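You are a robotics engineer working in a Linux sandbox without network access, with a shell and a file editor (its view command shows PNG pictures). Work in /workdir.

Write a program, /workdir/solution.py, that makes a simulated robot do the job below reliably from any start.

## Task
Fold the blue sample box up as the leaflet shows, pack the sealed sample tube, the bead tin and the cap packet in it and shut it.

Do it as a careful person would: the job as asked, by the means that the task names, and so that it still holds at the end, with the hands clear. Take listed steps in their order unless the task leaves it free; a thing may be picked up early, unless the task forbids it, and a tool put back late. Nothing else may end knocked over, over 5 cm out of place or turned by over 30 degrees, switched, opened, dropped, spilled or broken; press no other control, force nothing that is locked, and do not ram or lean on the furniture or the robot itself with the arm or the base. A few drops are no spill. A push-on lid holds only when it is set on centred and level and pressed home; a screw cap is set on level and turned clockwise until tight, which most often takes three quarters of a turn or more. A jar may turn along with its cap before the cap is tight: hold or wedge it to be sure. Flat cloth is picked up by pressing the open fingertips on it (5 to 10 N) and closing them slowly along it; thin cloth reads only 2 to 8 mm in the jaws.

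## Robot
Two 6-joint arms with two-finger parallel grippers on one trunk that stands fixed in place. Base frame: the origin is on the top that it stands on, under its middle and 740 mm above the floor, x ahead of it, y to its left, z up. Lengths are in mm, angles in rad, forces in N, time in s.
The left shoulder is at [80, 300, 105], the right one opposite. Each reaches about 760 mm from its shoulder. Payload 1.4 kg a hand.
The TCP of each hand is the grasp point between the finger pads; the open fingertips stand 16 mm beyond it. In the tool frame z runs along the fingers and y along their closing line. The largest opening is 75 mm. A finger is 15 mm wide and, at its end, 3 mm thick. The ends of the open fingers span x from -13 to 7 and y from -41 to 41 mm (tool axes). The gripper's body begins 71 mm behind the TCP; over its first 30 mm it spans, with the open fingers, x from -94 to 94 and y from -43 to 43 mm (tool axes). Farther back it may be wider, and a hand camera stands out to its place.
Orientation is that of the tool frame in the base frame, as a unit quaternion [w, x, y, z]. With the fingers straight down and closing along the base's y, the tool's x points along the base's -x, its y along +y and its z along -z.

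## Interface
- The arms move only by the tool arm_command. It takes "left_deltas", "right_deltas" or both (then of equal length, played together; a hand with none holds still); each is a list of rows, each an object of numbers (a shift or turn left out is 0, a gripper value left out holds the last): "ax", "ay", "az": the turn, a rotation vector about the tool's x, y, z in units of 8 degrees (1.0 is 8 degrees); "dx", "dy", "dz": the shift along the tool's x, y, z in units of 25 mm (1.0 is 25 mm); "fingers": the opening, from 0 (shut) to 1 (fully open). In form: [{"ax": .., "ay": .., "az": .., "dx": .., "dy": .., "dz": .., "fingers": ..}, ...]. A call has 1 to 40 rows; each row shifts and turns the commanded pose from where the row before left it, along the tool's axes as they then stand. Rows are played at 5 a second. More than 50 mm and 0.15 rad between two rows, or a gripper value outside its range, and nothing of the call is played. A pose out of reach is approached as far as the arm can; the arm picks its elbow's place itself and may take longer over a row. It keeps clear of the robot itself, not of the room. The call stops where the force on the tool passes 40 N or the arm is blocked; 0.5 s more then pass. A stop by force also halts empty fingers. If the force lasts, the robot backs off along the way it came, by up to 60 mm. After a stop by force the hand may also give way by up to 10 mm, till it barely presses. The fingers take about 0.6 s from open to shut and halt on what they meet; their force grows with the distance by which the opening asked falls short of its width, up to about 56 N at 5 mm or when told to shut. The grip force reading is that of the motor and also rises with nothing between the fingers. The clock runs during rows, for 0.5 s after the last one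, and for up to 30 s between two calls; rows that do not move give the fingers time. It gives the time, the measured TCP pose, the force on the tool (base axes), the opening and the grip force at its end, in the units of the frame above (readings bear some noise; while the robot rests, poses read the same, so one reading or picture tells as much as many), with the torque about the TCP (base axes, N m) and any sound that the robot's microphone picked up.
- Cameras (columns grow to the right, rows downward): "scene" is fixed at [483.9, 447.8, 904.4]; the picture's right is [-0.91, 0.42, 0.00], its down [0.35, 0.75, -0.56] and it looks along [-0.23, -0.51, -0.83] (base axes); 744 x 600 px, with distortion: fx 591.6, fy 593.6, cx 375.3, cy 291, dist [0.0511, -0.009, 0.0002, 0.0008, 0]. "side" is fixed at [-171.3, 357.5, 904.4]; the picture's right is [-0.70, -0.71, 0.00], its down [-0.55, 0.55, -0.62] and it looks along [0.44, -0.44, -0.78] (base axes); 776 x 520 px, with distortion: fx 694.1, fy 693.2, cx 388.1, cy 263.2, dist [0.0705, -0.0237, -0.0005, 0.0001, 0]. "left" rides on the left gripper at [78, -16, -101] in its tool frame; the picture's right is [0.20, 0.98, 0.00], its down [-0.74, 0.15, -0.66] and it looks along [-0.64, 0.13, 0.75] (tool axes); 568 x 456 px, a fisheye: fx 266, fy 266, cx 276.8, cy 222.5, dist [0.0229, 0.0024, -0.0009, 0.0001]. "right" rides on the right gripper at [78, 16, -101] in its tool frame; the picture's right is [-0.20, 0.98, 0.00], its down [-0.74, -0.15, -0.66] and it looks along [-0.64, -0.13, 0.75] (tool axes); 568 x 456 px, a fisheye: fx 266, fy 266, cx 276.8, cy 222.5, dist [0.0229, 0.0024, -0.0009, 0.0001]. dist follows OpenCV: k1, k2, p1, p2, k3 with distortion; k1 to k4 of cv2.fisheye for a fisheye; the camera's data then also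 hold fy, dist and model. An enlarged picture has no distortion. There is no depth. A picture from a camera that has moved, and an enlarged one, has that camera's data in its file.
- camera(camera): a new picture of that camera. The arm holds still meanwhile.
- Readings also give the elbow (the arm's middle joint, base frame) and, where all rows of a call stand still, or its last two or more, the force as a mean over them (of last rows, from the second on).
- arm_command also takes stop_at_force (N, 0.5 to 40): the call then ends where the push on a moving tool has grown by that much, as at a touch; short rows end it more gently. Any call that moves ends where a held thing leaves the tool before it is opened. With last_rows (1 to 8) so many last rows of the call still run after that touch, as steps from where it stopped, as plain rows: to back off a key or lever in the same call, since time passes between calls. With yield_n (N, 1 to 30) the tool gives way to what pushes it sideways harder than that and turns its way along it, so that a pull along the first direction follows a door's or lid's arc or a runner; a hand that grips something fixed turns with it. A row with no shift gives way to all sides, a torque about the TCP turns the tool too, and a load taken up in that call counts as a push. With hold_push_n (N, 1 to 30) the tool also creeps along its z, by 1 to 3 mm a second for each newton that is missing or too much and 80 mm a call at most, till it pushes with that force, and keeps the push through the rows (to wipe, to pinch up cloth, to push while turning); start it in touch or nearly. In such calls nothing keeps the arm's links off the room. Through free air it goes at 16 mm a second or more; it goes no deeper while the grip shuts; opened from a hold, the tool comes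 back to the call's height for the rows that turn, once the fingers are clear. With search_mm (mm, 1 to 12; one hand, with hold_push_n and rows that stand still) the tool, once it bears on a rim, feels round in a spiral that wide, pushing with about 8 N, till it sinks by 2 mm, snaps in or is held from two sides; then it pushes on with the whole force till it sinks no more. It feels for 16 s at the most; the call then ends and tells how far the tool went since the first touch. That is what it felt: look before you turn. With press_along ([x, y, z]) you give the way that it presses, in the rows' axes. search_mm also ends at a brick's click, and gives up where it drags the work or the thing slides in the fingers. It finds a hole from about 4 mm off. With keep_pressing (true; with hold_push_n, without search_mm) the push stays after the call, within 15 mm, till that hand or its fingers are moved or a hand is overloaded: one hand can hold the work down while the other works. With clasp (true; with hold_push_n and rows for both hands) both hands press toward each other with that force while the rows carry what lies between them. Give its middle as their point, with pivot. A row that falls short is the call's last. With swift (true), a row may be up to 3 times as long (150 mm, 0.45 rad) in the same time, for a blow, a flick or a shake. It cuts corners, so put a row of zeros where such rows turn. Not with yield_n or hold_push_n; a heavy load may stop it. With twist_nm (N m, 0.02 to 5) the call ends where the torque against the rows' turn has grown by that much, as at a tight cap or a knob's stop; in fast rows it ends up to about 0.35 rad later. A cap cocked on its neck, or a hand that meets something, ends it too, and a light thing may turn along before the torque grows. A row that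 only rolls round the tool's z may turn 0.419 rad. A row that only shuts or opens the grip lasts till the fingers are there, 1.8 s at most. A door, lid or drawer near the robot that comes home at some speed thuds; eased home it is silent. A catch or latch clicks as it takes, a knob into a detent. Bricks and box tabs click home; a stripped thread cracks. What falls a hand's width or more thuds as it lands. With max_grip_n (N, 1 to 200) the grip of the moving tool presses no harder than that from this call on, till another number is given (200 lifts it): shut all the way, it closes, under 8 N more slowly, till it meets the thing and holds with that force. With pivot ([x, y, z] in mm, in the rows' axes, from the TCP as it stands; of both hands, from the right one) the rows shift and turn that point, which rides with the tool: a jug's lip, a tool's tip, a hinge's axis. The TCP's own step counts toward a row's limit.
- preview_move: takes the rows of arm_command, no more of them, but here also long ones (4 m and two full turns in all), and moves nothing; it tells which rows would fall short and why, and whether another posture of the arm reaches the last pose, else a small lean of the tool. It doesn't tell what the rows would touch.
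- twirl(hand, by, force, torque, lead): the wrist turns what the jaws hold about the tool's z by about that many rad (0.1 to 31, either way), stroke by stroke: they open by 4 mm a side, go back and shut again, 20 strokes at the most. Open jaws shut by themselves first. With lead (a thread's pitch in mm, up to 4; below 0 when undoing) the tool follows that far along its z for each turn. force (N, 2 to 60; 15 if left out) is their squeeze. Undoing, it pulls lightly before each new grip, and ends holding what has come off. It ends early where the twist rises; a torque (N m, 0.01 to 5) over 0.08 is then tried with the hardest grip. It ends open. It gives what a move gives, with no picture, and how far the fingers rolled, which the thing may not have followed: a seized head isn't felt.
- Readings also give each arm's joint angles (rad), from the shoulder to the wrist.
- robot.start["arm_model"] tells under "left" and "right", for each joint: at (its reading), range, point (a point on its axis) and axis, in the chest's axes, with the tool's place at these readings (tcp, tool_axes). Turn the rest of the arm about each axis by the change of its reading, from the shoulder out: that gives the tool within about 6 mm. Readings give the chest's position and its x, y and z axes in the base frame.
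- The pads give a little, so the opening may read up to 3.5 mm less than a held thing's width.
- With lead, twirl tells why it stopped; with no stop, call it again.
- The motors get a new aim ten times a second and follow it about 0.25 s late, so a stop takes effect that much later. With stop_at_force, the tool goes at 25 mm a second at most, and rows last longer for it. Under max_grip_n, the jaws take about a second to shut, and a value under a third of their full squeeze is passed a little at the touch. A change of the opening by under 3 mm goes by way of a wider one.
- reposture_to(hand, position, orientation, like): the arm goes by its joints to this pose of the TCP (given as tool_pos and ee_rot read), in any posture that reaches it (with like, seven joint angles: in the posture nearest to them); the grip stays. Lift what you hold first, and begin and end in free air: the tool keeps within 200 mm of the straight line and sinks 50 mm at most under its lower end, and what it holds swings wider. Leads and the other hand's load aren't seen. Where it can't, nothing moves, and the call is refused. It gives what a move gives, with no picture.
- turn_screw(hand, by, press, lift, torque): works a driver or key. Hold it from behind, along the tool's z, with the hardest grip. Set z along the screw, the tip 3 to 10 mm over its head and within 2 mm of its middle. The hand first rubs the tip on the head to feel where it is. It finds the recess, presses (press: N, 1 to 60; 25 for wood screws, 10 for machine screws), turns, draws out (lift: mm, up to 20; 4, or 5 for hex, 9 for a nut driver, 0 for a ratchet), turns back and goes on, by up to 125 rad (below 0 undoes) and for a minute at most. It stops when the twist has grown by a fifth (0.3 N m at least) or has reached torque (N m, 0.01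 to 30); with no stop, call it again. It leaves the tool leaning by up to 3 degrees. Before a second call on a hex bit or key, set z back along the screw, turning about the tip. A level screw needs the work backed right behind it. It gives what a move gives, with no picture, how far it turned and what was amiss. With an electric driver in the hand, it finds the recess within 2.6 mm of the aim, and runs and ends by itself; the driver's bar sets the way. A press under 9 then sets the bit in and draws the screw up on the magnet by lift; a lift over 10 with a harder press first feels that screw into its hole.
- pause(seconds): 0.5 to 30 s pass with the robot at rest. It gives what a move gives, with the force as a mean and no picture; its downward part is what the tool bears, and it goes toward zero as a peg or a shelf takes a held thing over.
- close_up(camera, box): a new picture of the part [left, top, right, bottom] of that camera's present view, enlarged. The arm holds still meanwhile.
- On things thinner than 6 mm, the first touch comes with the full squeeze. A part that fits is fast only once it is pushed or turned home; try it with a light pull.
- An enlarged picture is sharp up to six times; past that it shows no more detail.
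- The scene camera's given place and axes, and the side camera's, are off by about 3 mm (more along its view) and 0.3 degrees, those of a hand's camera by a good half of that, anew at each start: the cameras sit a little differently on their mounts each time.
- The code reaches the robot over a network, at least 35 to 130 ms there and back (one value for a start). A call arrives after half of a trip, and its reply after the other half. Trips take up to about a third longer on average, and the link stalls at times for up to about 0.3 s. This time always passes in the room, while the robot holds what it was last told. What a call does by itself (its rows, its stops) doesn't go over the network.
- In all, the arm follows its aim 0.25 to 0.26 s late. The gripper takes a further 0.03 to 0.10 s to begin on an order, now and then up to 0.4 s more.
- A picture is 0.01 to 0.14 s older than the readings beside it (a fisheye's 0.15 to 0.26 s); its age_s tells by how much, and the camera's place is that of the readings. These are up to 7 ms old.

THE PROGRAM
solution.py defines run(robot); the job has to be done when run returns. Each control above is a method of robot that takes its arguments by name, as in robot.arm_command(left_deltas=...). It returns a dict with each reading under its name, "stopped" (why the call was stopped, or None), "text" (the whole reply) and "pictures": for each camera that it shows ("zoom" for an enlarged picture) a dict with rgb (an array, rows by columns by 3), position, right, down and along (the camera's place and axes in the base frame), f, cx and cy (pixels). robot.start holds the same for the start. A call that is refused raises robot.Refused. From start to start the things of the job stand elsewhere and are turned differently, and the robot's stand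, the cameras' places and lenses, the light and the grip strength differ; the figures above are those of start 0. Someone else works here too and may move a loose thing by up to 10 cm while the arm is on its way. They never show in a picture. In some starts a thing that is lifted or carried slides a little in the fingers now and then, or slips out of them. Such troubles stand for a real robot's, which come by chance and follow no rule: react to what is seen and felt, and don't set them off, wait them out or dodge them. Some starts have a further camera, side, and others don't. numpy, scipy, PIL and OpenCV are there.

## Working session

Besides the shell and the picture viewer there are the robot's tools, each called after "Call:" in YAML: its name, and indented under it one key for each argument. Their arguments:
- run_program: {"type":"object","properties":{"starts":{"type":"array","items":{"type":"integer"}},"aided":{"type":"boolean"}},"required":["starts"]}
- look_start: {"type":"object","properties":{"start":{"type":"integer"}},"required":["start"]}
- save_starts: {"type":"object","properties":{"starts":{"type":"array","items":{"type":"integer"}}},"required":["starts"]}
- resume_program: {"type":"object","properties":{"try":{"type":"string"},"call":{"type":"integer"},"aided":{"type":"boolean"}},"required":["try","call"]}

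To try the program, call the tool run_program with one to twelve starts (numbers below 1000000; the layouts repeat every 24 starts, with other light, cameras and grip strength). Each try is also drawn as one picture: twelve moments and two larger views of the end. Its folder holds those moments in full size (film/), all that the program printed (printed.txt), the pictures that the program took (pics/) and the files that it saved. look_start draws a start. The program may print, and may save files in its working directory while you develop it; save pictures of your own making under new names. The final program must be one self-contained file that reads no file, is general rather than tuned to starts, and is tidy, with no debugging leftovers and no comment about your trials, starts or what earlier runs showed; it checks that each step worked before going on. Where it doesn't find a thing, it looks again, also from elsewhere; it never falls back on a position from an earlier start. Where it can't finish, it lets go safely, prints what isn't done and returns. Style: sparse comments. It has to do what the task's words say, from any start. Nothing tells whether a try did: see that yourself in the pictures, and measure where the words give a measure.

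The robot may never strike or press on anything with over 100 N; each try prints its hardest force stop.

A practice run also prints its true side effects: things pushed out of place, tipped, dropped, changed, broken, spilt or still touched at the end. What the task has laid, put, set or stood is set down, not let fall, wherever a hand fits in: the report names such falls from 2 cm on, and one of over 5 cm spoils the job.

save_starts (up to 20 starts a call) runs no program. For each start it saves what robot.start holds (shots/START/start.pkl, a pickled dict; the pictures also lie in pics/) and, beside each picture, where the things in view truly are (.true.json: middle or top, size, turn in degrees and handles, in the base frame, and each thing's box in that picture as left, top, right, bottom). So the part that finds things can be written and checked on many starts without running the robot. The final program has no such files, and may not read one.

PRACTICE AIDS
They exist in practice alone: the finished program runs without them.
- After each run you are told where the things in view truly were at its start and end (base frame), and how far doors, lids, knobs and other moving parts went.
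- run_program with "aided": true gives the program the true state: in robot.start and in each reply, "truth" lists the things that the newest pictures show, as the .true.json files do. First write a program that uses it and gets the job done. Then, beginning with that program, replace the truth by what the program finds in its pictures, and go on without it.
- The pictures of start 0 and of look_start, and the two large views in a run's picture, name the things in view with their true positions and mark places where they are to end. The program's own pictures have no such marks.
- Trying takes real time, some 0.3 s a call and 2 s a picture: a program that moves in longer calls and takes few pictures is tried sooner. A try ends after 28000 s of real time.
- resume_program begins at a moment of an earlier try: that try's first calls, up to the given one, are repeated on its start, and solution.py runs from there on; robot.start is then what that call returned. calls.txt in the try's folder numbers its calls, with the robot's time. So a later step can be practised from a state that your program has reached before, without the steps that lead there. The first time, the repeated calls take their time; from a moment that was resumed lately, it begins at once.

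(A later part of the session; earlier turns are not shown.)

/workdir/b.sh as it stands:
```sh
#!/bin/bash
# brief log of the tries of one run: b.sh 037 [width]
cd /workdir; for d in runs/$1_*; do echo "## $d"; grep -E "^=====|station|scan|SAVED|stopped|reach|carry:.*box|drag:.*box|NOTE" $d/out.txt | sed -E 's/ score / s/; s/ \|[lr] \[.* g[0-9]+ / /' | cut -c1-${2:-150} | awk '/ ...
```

Call:
run_program:
  starts: [9,1,13]
  aided: true

```text
start 9: the program crashed; ended at 402 s after 220 calls; force stops 0; side effects: sample box front is still touched; picture: runs/043_start9/film.png
truly, at the start (base frame, mm): blue sample box middle [269.0, -196.0, 2.0], turned -176.0 degrees; sealed sample tube middle [282.0, 241.0, 21.0], turned -37.0 degrees; blue sample box inside top [269.0, -197.0, 3.0], turned -176.0 degrees; bead tin middle [191.0, 189.0, 18.0], turned -37.0 degrees; cap packet middle [258.0, 139.0, 18.0], turned -33.0 degrees; blue sample box left back ear middle [377.0, -279.0, 2.0], turned to 0.0 degrees (shut 90.0, open 0.0); blue sample box left lid wing middle [374.0, -368.0, 2.0], turned to 0.0 degrees (shut 90.0, open 0.0); blue sample box left side middle [372.0, -189.0, 2.0], turned to 0.0 degrees (shut 90.0, open 0.0); blue sample box back wall middle [275.0, -286.0, 2.0], turned to -0.0 degrees (shut 90.0, open 0.0); blue sample box lid middle [281.0, -372.0, 2.0], turned to 0.0 degrees (shut 90.0, open 0.0); sample board middle [251.0, 200.0, 7.0], turned -37.0 degrees; blue sample box lid flap middle [286.0, -452.0, 2.0], turned to 0.0 degrees (shut 90.0, open 0.0); blue sample box left front ear middle [365.0, -96.0, 2.0], turned to -0.0 degrees (shut 90.0, open 0.0); blue sample box right lid wing middle [188.0, -380.0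, 2.0], turned to 0.0 degrees (shut 90.0, open 0.0); blue sample box right back ear middle [172.0, -292.0, 2.0], turned to 0.0 degrees (shut 90.0, open 0.0); blue sample box front wall middle [263.0, -105.0, 2.0], turned to -0.0 degrees (shut 90.0, open 0.0)
truly, at the end (base frame, mm): blue sample box middle [296.0, -164.0, 2.0], turned 180.0 degrees; sealed sample tube middle [282.0, 241.0, 21.0], turned -37.0 degrees; blue sample box inside top [296.0, -165.0, 3.0], turned 180.0 degrees; bead tin middle [191.0, 189.0, 18.0], turned -37.0 degrees; cap packet middle [258.0, 139.0, 18.0], turned -33.0 degrees; blue sample box wall top middle [297.0, -48.0, 1.0], turned to 1.4 degrees (shut 90.0, open 0.0); blue sample box front wall middle [297.0, -73.0, 1.0], turned to -0.2 degrees (shut 90.0, open 0.0); blue sample box inner wall middle [297.0, -24.0, 2.0], turned to -0.0 degrees (shut 90.0, open 0.0); blue sample box right back ear middle [232.0, -232.0, 28.0], turned to 82.6 degrees (shut 90.0, open 0.0); blue sample box back wall middle [296.0, -254.0, 2.0], turned to -0.0 degrees (shut 90.0, open 0.0); blue sample box left front ear middle [384.0, -71.0, 22.0], turned to -5.4 degrees (shut 90.0, open 0.0); blue sample box right front ear middle [206.0, -71.0, 21.0], turned to -7.6 degrees (shut 90.0, open 0.0); blue sample box lid middle [295.0, -340.0, 2.0], turned to 0.0 degrees (shut 90.0, open 0.0); blue sample box right lid wing middle [202.0, -342.0, 2.0], turned to 0.1 degrees (shut 90.0, open 0.0); blue sample box right side middle [209.0, -163.0, 22.0], turned to 75.0 degrees (shut 90.0, open 0.0); blue sample box left side middle [381.0, -164.0, 23.0], turned to 81.9 degrees (shut 90.0, open 0.0)
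truly, parts that move: blue sample box left back ear turns from 90 (shut) to 0 (open) degrees: 0 at the start, -19.9 to 0.3 on the way, -5.4 at the end; blue sample box left lid wing turns from 90 (shut) to 0 (open) degrees: 0 at the start, 0 to 0.3 on the way, 0.3 at the end; blue sample box left side turns from 90 (shut) to 0 (open) degrees: 0 at the start, 0 to 143.2 on the way, 81.9 at the end; blue sample box back wall turns from 90 (shut) to 0 (open) degrees: -0 at the start, -0.4 to 0.2 on the way, -0 at the end; blue sample box lid turns from 90 (shut) to 0 (open) degrees: 0 at the start, -0.2 to 0.1 on the way, 0 at the end; blue sample box lid flap turns from 90 (shut) to 0 (open) degrees: 0 at the start, 0 to 0 on the way, -0 at the end; blue sample box left front ear turns from 90 (shut) to 0 (open) degrees: -0 at the start, -19.9 to -0 on the way, -5.4 at the end; blue sample box right lid wing turns from 90 (shut) to 0 (open) degrees: 0 at the start, 0 to 0.2 on the way, 0.1 at the end
Traceback (most recent call last):
  File "solution.py", line 1350, in run
    steps(job, "survey", "raise_sides", "turn_ears", "crease_front")
    ~~~~~^^^^^^^^^^^^^^^^^^^^^^^^^^^^^^^^^^^^^^^^^^^^^^^^^^^^^^^^^^^
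  File "solution.py", line 1325, in steps
    say("=====", name); job.persist(getattr(job, name)); save(job, name)
                        ~~~~~~~~~~~^^^^^^^^^^^^^^^^^^^^
  File "solution.py", line 1011, in persist
    return step()
  File "solution.py", line 1192, in turn_ears
    self.turn_ear(hand, ears + tag, lean)
    ~~~~~~~~~~~~~^^^^^^^^^^^^^^^^^^^^^^^^
  File "solution.py", line 1209, in turn_ear
    raise Trouble(f"the ear {name} does not stay in")
<run_path>.Trouble: the ear hind+ does not stay in

start 1: the program crashed; ended at 448 s after 261 calls; force stops 1, the hardest at 65 N; side effects: sample box back is still touched; picture: runs/043_start1/film.png
truly, at the start (base frame, mm): blue sample box middle [244.0, 209.0, 2.0], turned 14.0 degrees; sealed sample tube middle [257.0, -151.0, 21.0], turned -170.0 degrees; blue sample box inside top [244.0, 210.0, 3.0], turned 14.0 degrees; bead tin middle [281.0, -49.0, 18.0], turned -170.0 degrees; cap packet middle [199.0, -65.0, 18.0], turned -166.0 degrees; blue sample box right back ear middle [322.0, 322.0, 2.0], turned to 0.0 degrees (shut 90.0, open 0.0); blue sample box right side middle [344.0, 234.0, 2.0], turned to 0.0 degrees (shut 90.0, open 0.0); blue sample box right lid wing middle [290.0, 405.0, 2.0], turned to 0.0 degrees (shut 90.0, open 0.0); blue sample box right front ear middle [367.0, 144.0, 2.0], turned to -0.0 degrees (shut 90.0, open 0.0); blue sample box back wall middle [222.0, 297.0, 2.0], turned to -0.0 degrees (shut 90.0, open 0.0); blue sample box lid middle [201.0, 380.0, 2.0], turned to 0.0 degrees (shut 90.0, open 0.0); blue sample box front wall middle [267.0, 121.0, 2.0], turned to -0.0 degrees (shut 90.0, open 0.0); blue sample box wall top middle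 [273.0, 97.0, 2.0], turned to -0.0 degrees (shut 90.0, open 0.0); box leaflet middle [577.0, 93.0, 133.0], turned -88.0 degrees; sample board middle [248.0, -101.0, 7.0], turned -170.0 degrees; blue sample box inner wall middle [279.0, 73.0, 2.0], turned to 0.0 degrees (shut 90.0, open 0.0)
truly, at the end (base frame, mm): blue sample box middle [313.0, 196.0, 2.0], turned -1.0 degrees; sealed sample tube middle [257.0, -151.0, 21.0], turned -170.0 degrees; blue sample box inside top [313.0, 198.0, 3.0], turned -1.0 degrees; bead tin middle [281.0, -49.0, 18.0], turned -170.0 degrees; cap packet middle [199.0, -65.0, 18.0], turned -166.0 degrees; blue sample box back wall middle [315.0, 287.0, 1.0], turned to -0.1 degrees (shut 90.0, open 0.0); blue sample box lid middle [316.0, 372.0, 2.0], turned to 0.6 degrees (shut 90.0, open 0.0); blue sample box left back ear middle [254.0, 267.0, 26.0], turned to 80.1 degrees (shut 90.0, open 0.0); blue sample box right back ear middle [380.0, 265.0, 29.0], turned to 79.6 degrees (shut 90.0, open 0.0); blue sample box left front ear middle [247.0, 114.0, 26.0], turned to 50.3 degrees (shut 90.0, open 0.0); blue sample box front wall middle [311.0, 105.0, 2.0], turned to -0.0 degrees (shut 90.0, open 0.0); blue sample box wall top middle [310.0, 80.0, 2.0], turned to 1.1 degrees (shut 90.0, open 0.0); blue sample box right front ear middle [374.0, 127.0, 31.0], turned to 86.3 degrees (shut 90.0, open 0.0); blue sample box inner wall middle [310.0, 56.0, 2.0], turned to 0.4 degrees (shut 90.0, open 0.0); blue sample box left lid wing middle [223.0, 377.0, 2.0], turned to 1.0 degrees (shut 90.0, open 0.0); blue sample box right lid wing middle [410.0, 373.0, 2.0], turned to 0.3 degrees (shut 90.0, open 0.0)
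truly, parts that move: blue sample box right back ear turns from 90 (shut) to 0 (open) degrees: 0 at the start, -23.2 to 140.2 on the way, 79.6 at the end; blue sample box right side turns from 90 (shut) to 0 (open) degrees: 0 at the start, 0 to 144.5 on the way, 71.4 at the end; blue sample box right lid wing turns from 90 (shut) to 0 (open) degrees: 0 at the start, 0 to 0.3 on the way, 0.3 at the end; blue sample box right front ear turns from 90 (shut) to 0 (open) degrees: -0 at the start, -23.3 to 150.3 on the way, 86.3 at the end; blue sample box back wall turns from 90 (shut) to 0 (open) degrees: -0 at the start, -10.2 to 0.2 on the way, -0.1 at the end; blue sample box lid turns from 90 (shut) to 0 (open) degrees: 0 at the start, -0.1 to 7.8 on the way, 0.6 at the end; blue sample box front wall turns from 90 (shut) to 0 (open) degrees: -0 at the start, -0.2 to 2.4 on the way, -0 at the end; blue sample box wall top turns from 90 (shut) to 0 (open) degrees: -0 at the start, -0.1 to 1.7 on the way, 1.1 at the end
Traceback (most recent call last):
  File "solution.py", line 1350, in run
    steps(job, "survey", "raise_sides", "turn_ears", "crease_front")
    ~~~~~^^^^^^^^^^^^^^^^^^^^^^^^^^^^^^^^^^^^^^^^^^^^^^^^^^^^^^^^^^^
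  File "solution.py", line 1325, in steps
    say("=====", name); job.persist(getattr(job, name)); save(job, name)
                        ~~~~~~~~~~~^^^^^^^^^^^^^^^^^^^^
  File "solution.py", line 1011, in persist
    return step()
  File "solution.py", line 1192, in turn_ears
    self.turn_ear(hand, ears + tag, lean)
    ~~~~~~~~~~~~~^^^^^^^^^^^^^^^^^^^^^^^^
  File "solution.py", line 1209, in turn_ear
    raise Trouble(f"the ear {name} does not stay in")
<run_path>.Trouble: the ear fore- does not stay in

start 13: the program crashed; ended at 318 s after 167 calls; force stops 1, the hardest at 45 N; side effects: sample box is still touched; sample box front is still touched; sample box inner is still touched; picture: runs/043_start13/film.png
truly, at the start (base frame, mm): blue sample box middle [197.0, -170.0, 2.0], turned 104.0 degrees; sealed sample tube middle [194.0, 58.0, 21.0], turned -166.0 degrees; blue sample box inside top [195.0, -171.0, 3.0], turned 104.0 degrees; bead tin middle [213.0, 160.0, 18.0], turned -166.0 degrees; cap packet middle [131.0, 140.0, 18.0], turned -162.0 degrees; blue sample box left front ear middle [312.0, -248.0, 2.0], turned to -0.0 degrees (shut 90.0, open 0.0); blue sample box inner wall middle [333.0, -137.0, 2.0], turned to 0.0 degrees (shut 90.0, open 0.0); blue sample box left side middle [222.0, -270.0, 2.0], turned to 0.0 degrees (shut 90.0, open 0.0); blue sample box wall top middle [309.0, -142.0, 2.0], turned to -0.0 degrees (shut 90.0, open 0.0); blue sample box front wall middle [285.0, -148.0, 2.0], turned to -0.0 degrees (shut 90.0, open 0.0); blue sample box left back ear middle [134.0, -292.0, 2.0], turned to 0.0 degrees (shut 90.0, open 0.0); blue sample box right front ear middle [262.0, -48.0, 2.0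], turned to -0.0 degrees (shut 90.0, open 0.0); sample board middle [182.0, 106.0, 7.0], turned -166.0 degrees; blue sample box back wall middle [109.0, -192.0, 2.0], turned to -0.0 degrees (shut 90.0, open 0.0); blue sample box right side middle [172.0, -70.0, 2.0], turned to 0.0 degrees (shut 90.0, open 0.0); green wiping cloth middle [242.0, -618.0, 19.0], its own corners [[267.0, -687.0, 1.0], [330.0, -607.0, 19.0], [292.0, -580.0, 19.0], [179.0, -700.0, 1.0]], 28% lying open
truly, at the end (base frame, mm): blue sample box middle [283.0, -129.0, 4.0], turned -180.0 degrees; sealed sample tube middle [194.0, 58.0, 21.0], turned -166.0 degrees; blue sample box inside top [283.0, -131.0, 5.0], turned -180.0 degrees; bead tin middle [213.0, 160.0, 18.0], turned -166.0 degrees; cap packet middle [131.0, 140.0, 18.0], turned -162.0 degrees; blue sample box inner wall middle [283.0, -75.0, 44.0], turned to 112.0 degrees (shut 90.0, open 0.0); blue sample box wall top middle [283.0, -57.0, 53.0], turned to 17.0 degrees (shut 90.0, open 0.0); blue sample box front wall middle [283.0, -58.0, 28.0], turned to 82.4 degrees (shut 90.0, open 0.0); blue sample box right front ear middle [227.0, -64.0, 29.0], turned to 88.8 degrees (shut 90.0, open 0.0); blue sample box back wall middle [283.0, -220.0, 2.0], turned to 2.1 degrees (shut 90.0, open 0.0); blue sample box right back ear middle [225.0, -200.0, 24.0], turned to 80.1 degrees (shut 90.0, open 0.0); blue sample box left back ear middle [341.0, -200.0, 24.0], turned to 78.1 degrees (shut 90.0, open 0.0); blue sample box left front ear middle [338.0, -64.0, 29.0], turned to 88.8 degrees (shut 90.0, open 0.0); blue sample box right side middle [200.0, -130.0, 26.0], turned to 87.9 degrees (shut 90.0, open 0.0); blue sample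 box left side middle [365.0, -130.0, 26.0], turned to 87.9 degrees (shut 90.0, open 0.0); blue sample box lid middle [283.0, -305.0, 2.0], turned to 0.0 degrees (shut 90.0, open 0.0)
truly, parts that move: blue sample box left front ear turns from 90 (shut) to 0 (open) degrees: -0 at the start, -26.9 to 142.1 on the way, 88.8 at the end; blue sample box inner wall turns from 90 (shut) to 0 (open) degrees: 0 at the start, 0 to 129.4 on the way, 112 at the end; blue sample box left side turns from 90 (shut) to 0 (open) degrees: 0 at the start, 0 to 145.8 on the way, 87.9 at the end; blue sample box wall top turns from 90 (shut) to 0 (open) degrees: -0 at the start, -0 to 54.9 on the way, 17 at the end; blue sample box front wall turns from 90 (shut) to 0 (open) degrees: -0 at the start, -0.2 to 95.2 on the way, 82.4 at the end; blue sample box left back ear turns from 90 (shut) to 0 (open) degrees: 0 at the start, -26.8 to 137.8 on the way, 78.1 at the end; blue sample box right front ear turns from 90 (shut) to 0 (open) degrees: -0 at the start, -29.1 to 145.5 on the way, 88.8 at the end; blue sample box back wall turns from 90 (shut) to 0 (open) degrees: -0 at the start, -0.4 to 2.1 on the way, 2.1 at the end
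Traceback (most recent call last):
  File "solution.py", line 1352, in run
    job.roll_front(); save(job, "roll_front")
    ~~~~~~~~~~~~~~^^
  File "solution.py", line 1228, in roll_front
    self.move(hand, [pinch[-1].opened(36)] * 2 + [pinch[-1].opened(36).shifted(50 * Z)])
    ~~~~~~~~~^^^^^^^^^^^^^^^^^^^^^^^^^^^^^^^^^^^^^^^^^^^^^^^^^^^^^^^^^^^^^^^^^^^^^^^^^^^
  File "solution.py", line 928, in move
    return self.rig.go(hand, *self.rig.on_box(*poses), **options)
           ~~~~~~~~~~~^^^^^^^^^^^^^^^^^^^^^^^^^^^^^^^^^^^^^^^^^^^
  File "solution.py", line 682, in go
    return self.play({hand: self.path(hand, goals, speed)}, **options)
           ~~~~~~~~~^^^^^^^^^^^^^^^^^^^^^^^^^^^^^^^^^^^^^^^^^^^^^^^^^^
  File "solution.py", line 1276, in play
    try: _play(rig, {h: p[first:first + k] or p[-1:] for h, p in paths.items()}, **o)
         ~~~~~^^^^^^^^^^^^^^^^^^^^^^^^^^^^^^^^^^^^^^^^^^^^^^^^^^^^^^^^^^^^^^^^^^^^^^^
  File "solution.py", line 674, in play
    raise Trouble(self.reply["stopped"] or "a pose was out of reach")
<run_path>.Trouble: stopped in row 4 (right hand): the force on the tool passed its limit at 45 N (the readings are from after the stop); the commanded pose is now the measured one
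```

```bash
cd /workdir; ./b.sh 043
```

```text
## runs/043_start1
SAVED survey call 17 box 244 209 14 z2 t0 
station ('side+', 0, -1) 0.0s [241.2 209.   14.2] margin 0.27 crowd 10
side+:18(15.6)s110 side+:24(20.8)s101 side+:43(40.8)s88 side+:47(48.2)s75 side+:83(82.7)s27 
107.3 #59 carry:1109 box 229 208 13 z2 t0 side+=90  
112.2 #60 carry:1113 box 301 195 0 z2 t0 side+=83  
station ('side-', 0, 1) 39.3s [297.6 195.4   0.5] margin 0.15 crowd 5
side-:20(20.0)s82 side-:25(23.8)s76 side-:26(25.2)s74 side-:65(66.1)s27 side-:86(81.9)s28 
SAVED raise_sides call 102 box 359 205 5 z2 t0 side-=82 hind-=-3 fore-=-3 side+=82 hind+=-7 fore+=-7 
195.5 #105 carry:1109 box 359 205 4 z2 t0 side+=90  
200.5 #106 carry:1113 box 311 195 0 z2 t0 side+=83  
station 27 31.8s [308.9 195.6   0.1] margin 0.10 crowd 7
hind+:87(79.9)s6 hind-:27(19.3)s1 
239.6 #128 turn_ear:1203 rim=2 hind-=16 side-=98  ['stopped in row 4 (left hand): the force on the tool passed its limit at 65 N (the readings are fro
NOTE withdraw right stopped in row 4 (left hand): the force on the tool passed its limit a
NOTE withdraw left stopped in row 4 (left hand): the force on the tool passed its limit a
hind-:22(15.4)s4 
station 27 0.0s [310.6 197.7  -0.6] margin 0.11 crowd 8
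hind-:90(80.3)s6 
station 36 0.0s [310.  197.6  -0.5] margin 0.23 crowd 8
fore+:89(86.4)s12 fore-:59(55.8)s10 fore-:59(55.8)s11 fore-:59(55.7)s11 fore-:59(55.7)s10 
NOTE withdraw right the ear fore- does not stay in
NOTE withdraw left the ear fore- does not stay in
station 27 0.0s [311.6 197.7  -0.5] margin 0.11 crowd 8
station 36 0.0s [312.3 198.3  -0.6] margin 0.23 crowd 9
fore-:54(52.2)s11 fore-:55(52.2)s10 fore-:55(52.2)s11 fore-:55(52.2)s11 
NOTE withdraw right the ear fore- does not stay in
NOTE withdraw left the ear fore- does not stay in
station 27 0.0s [310.8 198.   -0.9] margin 0.11 crowd 9
station 36 0.0s [311.5 197.5  -1. ] margin 0.22 crowd 9
fore-:53(50.3)s11 fore-:53(50.3)s10 fore-:51(50.3)s10 fore-:53(50.3)s11 
<run_path>.Trouble: the ear fore- does not stay in
## runs/043_start13
SAVED survey call 17 box 197 -170 104 z2 t0 
station ('side+', -20, -1) 0.0s [ 201.4 -171.8  103.7] margin 0.17 crowd 0
side+:28(29.0)s67 side+:57(59.1)s36 side+:82(84.6)s12 
station ('side-', -40, 1) 0.0s [ 198.8 -168.6  103.4] margin 0.10 crowd 0
side-:24(26.6)s97 side-:67(67.8)s75 side-:84(83.8)s14 
SAVED raise_sides call 68 box 188 -160 105 z2 t0 side-=84 fore-=-9 hind-=-9 side+=84 fore+=-9 hind+=-10 
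128.6 #71 carry:1109 box 188 -159 105 z2 t0 side+=90  
133.4 #72 carry:1113 box 318 -167 -180 z2 t0 side+=85  
station 36 32.0s [ 321.1 -167.9  179.9] margin 0.15 crowd 6
hind+:91(80.5)s6 hind-:87(78.5)s8 
station 36 0.0s [ 322.1 -169.1  179.7] margin 0.34 crowd 5
fore+:85(82.8)s10 fore-:89(81.0)s7 
SAVED turn_ears call 110 box 318 -166 -180 z2 t0 fore-=81 hind-=78 hind+=80 fore+=83 
station ('rim', 15, -1) 0.0s [ 321.4 -167.8  180.2] margin 0.32 crowd 6
rim:20(10.9)s81 rim:72(13.9)s17 
station ('front', 15, -1) 0.0s [ 320.8 -169.   180.1] margin 0.36 crowd 5
front:24(20.4)s38 front:48(51.2)s58 
SAVED crease_front call 143 box 317 -171 -180 z2 t0 inner=65 rim=15 front=51 fore+=83 fore-=81 side+=79 side-=77 hind+=80 hind-=78 
281.3 #144 carry:1107 box 318 -172 -180 z2 t0  
284.1 #146 carry:1109 box 318 -173 -180 z2 t0 side-=90 fore-=87  
290.1 #148 carry:1113 box 282 -129 -180 z2 t0 side-=84 fore-=82  
station -1 35.0s [ 285.4 -129.7  180.4] margin 0.16 crowd 0
318.3 #167 roll_front:1228 box 283 -129 -180 z4 t2 inner=112 rim=17 front=82 back=2  ['stopped in row 4 (right hand): the force on the tool passed its

<run_path>.Trouble: stopped in row 4 (right hand): the force on the tool passed its limit at 45 N (the readings are from after the stop); the commanded pose is now the measured one
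## runs/043_start9
SAVED survey call 17 box 269 -196 -176 z2 t0 
station ('side-', 0, 1) 0.0s [ 267.5 -187.2 -176.2] margin 0.40 crowd 3
side-:16(15.4)s99 side-:38(38.3)s70 side-:47(46.8)s71 side-:83(82.1)s29 
station ('side+', -40, -1) 0.0s [ 272.3 -187.4 -176.2] margin 0.13 crowd 3
side+:14(12.3)s88 side+:39(38.3)s79 side+:45(44.9)s70 side+:77(82.1)s7 side+:102(85.9)s-2 
SAVED raise_sides call 82 box 276 -198 -176 z2 t0 side+=86 fore+=-10 hind+=-10 side-=82 fore-=-5 hind-=-5 
158.6 #85 carry:1109 box 275 -197 -177 z2 t0 side-=90  
163.5 #86 carry:1113 box 295 -162 180 z2 t0 side-=82  
station 36 30.4s [ 294.6 -154.5 -180.3] margin 0.08 crowd 1
hind+:1(-7.7)s0 hind+:0(-7.7)s0 hind+:-1(-7.7)s0 hind+:0(-7.8)s0 
NOTE withdraw left the ear hind+ does not stay in
NOTE withdraw right the ear hind+ does not stay in
station 36 0.0s [ 294.6 -155.5 -180.2] margin 0.08 crowd 1
hind+:-1(-7.8)s0 hind+:0(-7.8)s0 hind+:-1(-7.8)s0 hind+:0(-7.8)s0 
NOTE withdraw left the ear hind+ does not stay in
NOTE withdraw right the ear hind+ does not stay in
station 36 0.0s [ 294.9 -156.1 -180.3] margin 0.08 crowd 1
hind+:-1(-7.8)s0 hind+:0(-7.9)s0 hind+:1(-7.9)s0 hind+:0(-7.9)s0 
NOTE withdraw left the ear hind+ does not stay in
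NOTE withdraw right the ear hind+ does not stay in
station 36 0.0s [ 295.2 -156.5 -180.3] margin 0.08 crowd 1
hind+:-1(-7.9)s0 hind+:0(-7.9)s0 hind+:-5(-7.9)s16 hind+:17(82.6)s0 
<run_path>.Trouble: the ear hind+ does not stay in
18:23:27
```

```bash
cd /workdir; grep -A22 "station ('rim'" runs/043_start13/out.txt | grep -v "^   seen\|wait *$" | cut -c1-175; echo; grep -A12 "station 36" runs/043_start9/out.txt | head -24 | grep -v "^   seen\|wait *$" | cut -c1-175;  grep -B3 -A3 "scan hind+.*82.6" runs/043_start9/out.txt | cut -c1-175
```

```text
station ('rim', 15, -1) 0.0s [ 321.4 -167.8  180.2] margin 0.32 crowd 6
214.5 #112 raise_panel:1140 |r [ 13.9 -126.4 54.2] d[-1.1 1.1 -0.8] r[-0.1 0. 0. ] F[0 0 0] o74.9 g0  
215.7 #114 stroke:1154 |r [ 13.3 -126.7 11.7] d[-1.7 0.8 -0.6] r[-0.5 0. 0.1] F[-2 0 1] o74.9 g0  
217.1 #115 stroke:1155 |r [ 14.2 -126.4 -2.7] d[-0.8 1. -4.1] r[-0.2 -0.8 0.2] F[-1 1 27] o74.5 g0  
221.9 #116 stroke:1160 |r [ 16.3 -114.8 12.5] d[ 1.3 0.8 -6.9] r[-0.5 -0.9 0.2] F[-1 1 27] o59.0 g8 inner=28 rim=29  
228.7 #118 stroke:1169 |r [ 14.5 -126.5 54.3] d[-0.5 1. -0.7] r[-0.3 0.1 0.3] F[ 1 2 -1] o74.5 g0 box 318 -167 -180 z2 t0 inner=11 rim=11  
   scan rim -6..44 -> 20 score 81 true 10.9
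230.2 #121 stroke:1154 |r [ 14. -124.5 14.9] d[-1. 0.6 2.6] r[-0.2 -0.1 0.1] F[ 0 -1 0] o74.5 g0  
231.6 #122 stroke:1155 |r [ 13.6 -125.5 -2.8] d[-1.4 -0.4 -4.2] r[-0.3 -0.4 0.2] F[-2 1 24] o74.2 g0  
236.9 #123 stroke:1160 |r [ 17.8 -105.6 5.3] d[ 2.8 4. -12.2] r[ 1.1 -0.9 0.3] F[-1 3 27] o42.8 g0 box 318 -166 -180 z2 t0 inner=68 rim=30  
240.4 #124 wait box 318 -165 -180 z2 t0 inner=129 rim=21  
243.5 #125 stroke:1169 |r [ 13.5 -123.9 54.7] d[-1.5 1.2 -0.3] r[ 0. -0.1 0.4] F[ 1 1 -1] o74.9 g0 box 318 -168 -180 z2 t0 inner=68 rim=14  
   scan rim 14..72 -> 72 score 17 true 13.9
station ('front', 15, -1) 0.0s [ 320.8 -169.   180.1] margin 0.36 crowd 5
246.1 #128 raise_panel:1140 |r [ 13.7 -94.5 55. ] d[-1.3 0.8 0. ] r[-0.3 0.1 -0.2] F[0 0 0] o74.9 g0  
247.2 #130 stroke:1154 |r [ 12.6 -94.2 12.6] d[-2.4 0.7 0.3] r[-0.2 -0.1 0.1] F[0 1 0] o74.9 g0  

station 36 30.4s [ 294.6 -154.5 -180.3] margin 0.08 crowd 1
167.2 #89 turn_ears:1189 |r [ 1. 133.2 76.7] d[1. 0.8 0.5] r[ 0.2 -0.1 0. ] F[0 1 0] o35.8 g0  
171.8 #90 hold_down:1175 |l [ -0.1 -123.4 55.4] d[-0.1 -0.2 -0.1] r[-0.1 0.1 0.1] F[ 1 -1 -1] o74.9 g0  
173.1 #92 hold_down:1177 |l [ 0.2 -100.3 16.3] d[ 0.2 -0.2 0.6] r[ 0.1 -0.1 -0.2] F[ 1 -1 0] o74.9 g0  
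174.6 #93 hold_down:1178 |l [ 3. -106.4 -3.6] d[ 3. -6.4 -9.3] r[-2. -0.7 -0.1] F[ 2 -3 31] o74.9 g0  
175.6 #94 turn_ear:1200 |r [ 72.2 105.7 58.6] d[2.9 1.7 1.6] r[0.4 0. 0.4] F[0 1 0] o35.8 g0  
180.8 #96 turn_ear:1203 |r [30.8 49.7 12.8] d[1. 2. 0.8] r[ 0. 0.1 -0. ] F[-2 1 0] o35.8 g0 hind+=-8 side+=61 fore+=-7  
186.6 #98 turn_ear:1206 |r [20.2 91.7 60.3] d[1.4 1.7 0.3] r[-0. -0. 0.] F[ 1 -1 0] o35.8 g0  
   scan hind+ -5..111 -> 1 score 0 true -7.7
--
station 36 0.0s [ 294.6 -155.5 -180.2] margin 0.08 crowd 1
230.4 #124 turn_ears:1189 |r [ -0.3 133.2 76.5] d[-0.3 0.9 0.4] r[0.3 0.1 0. ] F[ 0 -1 0] o36.5 g0  
231.9 #125 hold_down:1175 |l [ 0.4 -124.4 56.8] d[ 0.4 -1.1 1.3] r[ 0. -0.1 -0.1] F[ 2 -1 -1] o74.9 g0  
233.2 #127 hold_down:1177 |l [ 0.3 -101.5 17.2] d[ 0.3 -1.5 1.5] r[ 0.1 -0.1 -0.2] F[ 0 -2 0] o74.9 g0  
234.6 #128 hold_down:1178 |l [ 3.5 -108.6 -4.1] d[ 3.5 -8.6 -9.8] r[-2.2 -0.6 0.1] F[ 2 -4 31] o74.9 g0  
235.7 #129 turn_ear:1200 |r [ 69.8 105.4 59.2] d[0.6 1.4 2.2] r[ 0.4 -0.4 0.4] F[-1 0 0] o36.5 g0 box 296 -163 180 z2 t0  
240.7 #131 turn_ear:1203 |r [29.3 47.8 12.3] d[ 0.5 -0. 0.3] r[ 0.1 -0.1 0.2] F[-1 0 0] o36.5 g0  
399.7 #218 wait  
401.9 #219 turn_ear:1206 |r [42.3 93.8 59.6] d[ 1.2 1.3 -0.4] r[0.1 0.2 0.2] F[1 0 0] o36.5 g0 hind+=83  
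   seen ['right'] [250 123] [ 295.5 -156.1 -180.4]  !side+ 63(75) !fore+ 0(-8) !hind+ 49(83) !fore- 0(-5) 0.1s
   scan hind+ -13..111 -> 17 score 0 true 82.6
   seen ['right'] [210 116] [ 295.7 -156.1 -180.4]  !side+ 63(75) !fore+ 0(-8) !hind+ 17(83) !fore- 0(-5) 0.1s
```

```bash
cd /workdir; grep -A75 "station 27 31" runs/043_start1/out.txt | grep -v "^   seen\|wait *$\|NOTE" | cut -c1-175 | head -60
```

```text
station 27 31.8s [308.9 195.6   0.1] margin 0.10 crowd 7
203.7 #109 turn_ears:1189 |l [ -0.1 125.7 81.3] d[-0.1 0.7 1.5] r[ 0.3 -0.2 -0.1] F[1 1 0] o35.9 g0  
208.7 #110 hold_down:1175 |r [ 0.4 -124.1 57.2] d[ 0.4 -0.8 1.7] r[ 0. 0.3 -0.3] F[0 0 0] o74.9 g0  
210.1 #112 hold_down:1177 |r [ -0.8 -101.3 16.6] d[-0.8 -1.3 1. ] r[-0.1 0.4 -0. ] F[ 1 -2 -1] o74.9 g0  
211.5 #113 hold_down:1178 |r [ -3.9 -108. -4.4] d[ -3.9 -8. -10. ] r[-2.1 1.1 0. ] F[-1 -1 29] o74.9 g0  
212.5 #114 turn_ear:1200 |l [ 78.1 105.1 58.2] d[-1.2 1.1 1.2] r[ 0.1 -0.1 -0.1] F[-2 -1 0] o35.9 g0  
217.7 #116 turn_ear:1203 |l [39.1 51.8 12.7] d[-1.4 1.9 0.7] r[0.5 0.2 0. ] F[1 0 1] o35.9 g0 box 312 195 0 z2 t0 hind+=140 side+=87  
223.5 #118 turn_ear:1206 |l [29. 95.6 60.4] d[ 0.7 -0.2 0.4] r[-0.1 0.3 -0.1] F[ 0 0 -1] o35.9 g0 hind+=80 side+=83  
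   scan hind+ -5..111 -> 87 score 6 true 79.9
225.5 #120 turn_ear:1200 |l [-77.8 103.2 58.9] d[-0.3 -0.8 1.9] r[-0.2 0.2 0.1] F[ 1 -1 1] o35.9 g0  
230.6 #122 turn_ear:1203 |l [-54.6 80.8 8.7] d[-16. 30.5 -3.3] r[ 8.9 3.4 -0.8] F[-3 13 3] o36.1 g2 box 311 195 0 z5 t3 hind-=41 front=2 back=-10 side-=103 lid=7  
234.2 #123 wait box 312 195 0 z4 t2  
236.5 #124 turn_ear:1206 |l [-28.2 97.5 58.7] d[-1.8 1.8 -1.3] r[0.5 0.5 0.1] F[ 1 -1 0] o35.9 g0 box 314 196 -1 z2 t0 front=-0 hind-=19 back=-0 lid=0 side-=82  
   scan hind- -5..111 -> 27 score 1 true 19.3
238.0 #126 turn_ear:1200 |l [-56.3 105.5 57. ] d[-0.6 1.5 0. ] r[0.2 0.2 0.1] F[1 1 0] o35.9 g0  
239.6 #128 turn_ear:1203 |l [-49.5 105.8 32.9] d[0. 0. 0.] r[0. 0. 0.] F[-1 3 17] o35.6 g0 rim=2 hind-=16 side-=98  ['stopped in row 4 (left hand): the force on the tool passe
241.7 #129 withdraw:1005 |r [ 7.1 -87.7 100.5] d[ 6.9 13. 25. ] r[ 6.6 -2.7 -0.3] F[ 0 0 -1] o74.9 g0  
242.9 #130 withdraw:1005 |l [-51.8 105.7 71.3] d[0. 0. 0.] r[0. 0. 0.] F[ 1 0 -1] o55.6 g0 side-=82  
   scan hind- 22..110 -> 22 score 4 true 15.4
station 27 0.0s [310.6 197.7  -0.6] margin 0.11 crowd 8
246.5 #135 turn_ears:1189 |l [ 1.9 125.1 80.1] d[1.9 0.1 0.3] r[-0.3 -0.5 0.2] F[-1 -1 -1] o36.1 g0  
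247.9 #136 hold_down:1175 |r [ 8.5 -107.7 80.5] d[ 8.5 15.5 25. ] r[ 6.4 -2.7 -0.4] F[0 1 0] o74.9 g0  
249.2 #138 hold_down:1177 |r [ 9. -79.4 43.4] d[ 9. 20.6 27.8] r[ 6.5 -2.5 0.1] F[-1 -1 0] o74.9 g0  
250.6 #139 hold_down:1178 |r [ -0.1 -99.7 5.2] d[-0.1 0.3 -0.5] r[ 0.2 0.4 -0.6] F[ 0 0 10] o74.9 g0  
251.7 #140 turn_ear:1200 |l [-61.6 103.2 55.8] d[ 1.4 -0.8 -1.2] r[-0.4 -0.1 0. ] F[1 0 0] o36.1 g0  
256.4 #142 turn_ear:1203 |l [-38.7 50.2 12.4] d[1.7 0.3 0.4] r[ 0.1 -0.5 0.1] F[1 0 0] o36.1 g0 hind-=141 side-=85  
262.2 #144 turn_ear:1206 |l [-28. 95.7 59.2] d[ 0.3 -0.1 -0.8] r[-0.4 -0.3 0.1] F[0 0 0] o36.1 g0 hind-=80 side-=82  
   scan hind- 16..110 -> 90 score 6 true 80.3
264.7 #146 let_go:1181 |r [ 9. -107.6 79.1] d[ 9. 15.7 23.6] r[ 6.7 -2.3 -0.4] F[-1 -1 -1] o74.9 g0  
station 36 0.0s [310.  197.6  -0.5] margin 0.23 crowd 8
266.4 #147 turn_ears:1189 |r [ 7.2 -119.1 98.2] d[ 7.2 13.3 22. ] r[ 6.6 -2.5 -0.5] F[0 1 0] o36.4 g0  
267.8 #148 hold_down:1175 |l [ 1.4 123. 56.5] d[ 1.4 -0.3 1. ] r[-0.4 -0.5 0.1] F[0 0 1] o74.9 g0  
269.2 #150 hold_down:1177 |l [ 0.4 100.8 16.1] d[0.4 0.8 0.4] r[-0.2 -0.1 -0. ] F[-1 -1 0] o74.9 g0  
270.6 #151 hold_down:1178 |l [ -4.6 103.6 0.3] d[-4.6 3.6 -5.3] r[ 0.9 1.1 -0.1] F[-1 1 22] o74.9 g0  
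271.6 #152 turn_ear:1200 |r [ 87.5 -93.2 86.5] d[ 7.5 14.8 29.5] r[ 6.9 -2.4 -0.6] F[-2 -2 0] o36.4 g0  
276.7 #154 turn_ear:1203 |r [ 49. -23.2 48.7] d[11. 19.7 36.7] r[ 6.4 -2.7 -0.2] F[-3 -1 0] o36.4 g0 fore+=150 side+=71  
282.5 #156 turn_ear:1206 |r [ 32.1 -78.7 87. ] d[ 8.2 14.8 27. ] r[ 6.6 -2.5 -0.4] F[ 0 0 -1] o36.4 g0 fore+=86  
   scan fore+ -5..111 -> 89 score 12 true 86.4
284.6 #158 turn_ear:1200 |r [-73.4 -91.7 78.6] d[ 7.1 16.3 21.6] r[ 6.7 -2.3 0.1] F[1 2 1] o36.4 g0  
289.7 #160 turn_ear:1203 |r [-28. -22.1 45.5] d[10.6 20.7 33.5] r[ 6.6 -2.6 -0.1] F[-1 -2 -1] o36.4 g0 fore-=56  
295.5 #162 turn_ear:1206 |r [-16.1 -78.4 85.2] d[ 8.4 15.2 25.2] r[ 6.5 -2.4 -0.6] F[2 1 0] o36.4 g0  
   scan fore- -5..111 -> 59 score 10 true 55.8
297.0 #164 turn_ear:1200 |r [-22.9 -87.5 81. ] d[ 7.5 15. 24. ] r[ 6.4 -2.4 -0.5] F[ 1 1 -1] o36.4 g0  
300.8 #166 turn_ear:1203 |r [-27.9 -22.1 45.9] d[10.7 20.8 33.9] r[ 6.9 -2.8 -0.3] F[-2 -1 1] o36.4 g0  
306.6 #168 turn_ear:1206 |r [-15.9 -79.6 85.9] d[ 8.5 14.1 25.9] r[ 6.6 -2.5 -0.6] F[ 0 -1 -1] o36.4 g0  
   scan fore- 53..111 -> 59 score 11 true 55.8
```

```bash
cd /workdir; grep -A40 "station -1" runs/043_start13/out.txt | grep -v "^   seen\|wait *$" | cut -c1-185 | tail -16;  grep -A26 "station ('side-'" runs/043_start1/out.txt | grep -v "^   seen\|wait *$\|stroke:1154" | cut -c1-175
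```

```text
station -1 35.0s [ 285.4 -129.7  180.4] margin 0.16 crowd 0
293.0 #151 hold_down:1175 |r [-2.4 61.2 50.3] d[-2.4 -0.3 -1.3] r[ 0.2 -0.1 -0.1] F[ 0 -1 0] o36.4 g0  
294.3 #153 hold_down:1177 |r [-0.7 30.1 15.8] d[-0.7 0.1 -0.8] r[-0.3 0.1 -0. ] F[ 1 -1 0] o36.4 g0  
295.7 #154 hold_down:1178 |r [ 4.7 35.3 -0.4] d[ 4.7 5.3 -7. ] r[ 0.9 -1.5 -0.2] F[ 1 1 30] o36.4 g0 box 282 -129 -180 z1 t0  
299.9 #155 roll_front:1223 |l [ 10.5 -79.7 83.9] d[ 1.5 -1.2 1.1] r[-0.1 0. -0.1] F[-1 0 1] o73.1 g0  
301.5 #157 roll_front:1226 |l [ 9.1 -78.7 39. ] d[ 0.1 -0.2 1.2] r[0.1 0.2 0.2] F[1 1 1] o73.1 g0  
303.1 #158 roll_front:1227 |l [ 9.1 -48.4 56.7] d[0.1 6.8 8. ] r[ 2. 0.1 -0.4] F[-1 -1 -2] o73.1 g1 front=76 fore+=86 fore-=87 side-=82  
304.8 #159 roll_front:1227 |l [ 9.2 -38.8 58.2] d[0.2 2.9 4.6] r[ 0.9 0.2 -0.3] F[-2 -3 1] o73.1 g2 front=91 fore+=92 fore-=92  
306.4 #160 roll_front:1227 |l [ 9.5 -46. 55.5] d[0.5 2.8 4.4] r[ 0.6 0. -0.2] F[-2 -5 2] o65.2 g0 fore-=95  
308.0 #161 roll_front:1227 |l [ 10. -49.7 35.7] d[ 1. 1.2 -1.4] r[ 0.1 -0.1 -0. ] F[ 0 -3 4] o43.2 g0 rim=18 inner=83  
310.1 #162 roll_front:1227 |l [ 11.1 -52.5 29.6] d[2.1 1.2 5.4] r[ 0.9 -0.5 -0.1] F[-1 -5 15] o34.9 g12 inner=105 front=89 fore+=89 fore-=90 side+=81  
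312.5 #163 roll_front:1227 |l [ 11.3 -57.8 26.6] d[2.3 0.2 8.7] r[ 0.9 -0.4 -0.3] F[-5 -2 18] o23.8 g47 rim=26 inner=115 side+=84 side-=84  
314.1 #164 roll_front:1227 |l [ 11.2 -61.5 25.8] d[ 2.2 4.1 12.1] r[ 2.2 -0.2 -0.4] F[-5 -1 21] o16.6 g44 rim=37 inner=118 side+=86 side-=86  
315.7 #165 roll_front:1227 |l [ 11. -65.1 24.1] d[ 2. 0.5 13.1] r[ 1. -0.3 -0.4] F[-4 -1 18] o8.6 g43 rim=52 inner=124 front=91 side+=87 side-=87  
316.5 #166 roll_front:1227 |l [ 11. -65.3 23.8] d[ 2. 0.3 12.8] r[ 1. -0.3 -0.4] F[-2 0 19] o8.3 g42 rim=55  
318.3 #167 roll_front:1228 |l [ 8.5 -56.7 32.5] d[0. 0. 0.] r[0. 0. 0.] F[-1 1 -3] o36.7 g10 box 283 -129 -180 z4 t2 inner=112 rim=17 front=82 back=2  ['stopped in row 4 (right hand): t
station ('side-', 0, 1) 39.3s [297.6 195.4   0.5] margin 0.15 crowd 5
114.8 #63 raise_panel:1140 |l [-92.8 0. 56.2] d[-0.5 0. 1.2] r[ 0.1 0. -0.3] F[-1 -1 1] o74.9 g0  
117.3 #66 stroke:1155 |l [-97.8 1.7 -1.6] d[-5.5 1.7 -3. ] r[0.4 1.3 0. ] F[-2 -3 22] o74.9 g0 box 300 195 0 z2 t0  
122.7 #67 stroke:1160 |l [-80.3 1.7 12.8] d[-0.7 1.7 -6.2] r[ 0. 0.4 -1. ] F[ 2 -1 22] o44.2 g0 box 299 195 0 z2 t0 side-=20  
125.7 #68 stroke:1169 |l [-92.5 0.9 55.4] d[-0.2 0.9 0.4] r[-0.1 0.3 -0.3] F[ 1 -1 0] o73.6 g0 box 301 195 1 z2 t0  
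   scan side- -6..44 -> 20 score 82 true 20.0
128.7 #72 stroke:1155 |l [-96.7 2.3 -1.8] d[-6.6 2.3 -3.2] r[0.3 1.6 0.1] F[-2 -3 22] o73.3 g0  
133.6 #73 stroke:1160 |l [-87.4 0.9 10.2] d[-10.5 0.9 -4.6] r[-0.2 2.8 -0.1] F[-5 0 14] o40.6 g0 box 310 196 1 z2 t0 side-=47  
137.2 #74 wait box 311 196 1 z2 t0  
140.0 #75 stroke:1169 |l [-90.6 -0. 54.9] d[-0.5 -0. -0.1] r[-0.3 0.2 -0.2] F[ 0 0 -1] o74.9 g0 box 321 198 2 z2 t0 side-=24  
   scan side- 15..73 -> 25 score 76 true 23.8
144.3 #79 stroke:1155 |l [-97.2 2. -1.7] d[-8. 2. -3.1] r[0.1 1.4 0.1] F[-3 -4 22] o74.9 g0  
148.6 #80 stroke:1160 |l [-87.4 0.3 9.4] d[-9.4 0.3 -3.2] r[-0.1 2.3 0.1] F[-2 -3 23] o48.1 g6 box 325 198 2 z2 t0 side-=52  
149.9 #81 stroke:1160 |l [-87.2 0.2 9.9] d[-11.6 0.2 -4.2] r[-0.3 3.1 0.3] F[-3 -2 16] o39.3 g2 box 331 199 3 z2 t0 side-=49  
156.4 #83 stroke:1169 |l [-89.7 -0.7 55. ] d[-0.4 -0.7 -0. ] r[-0.2 -0.1 -0.2] F[ 1 -1 0] o74.9 g0 box 341 202 4 z2 t0 side-=25  
```

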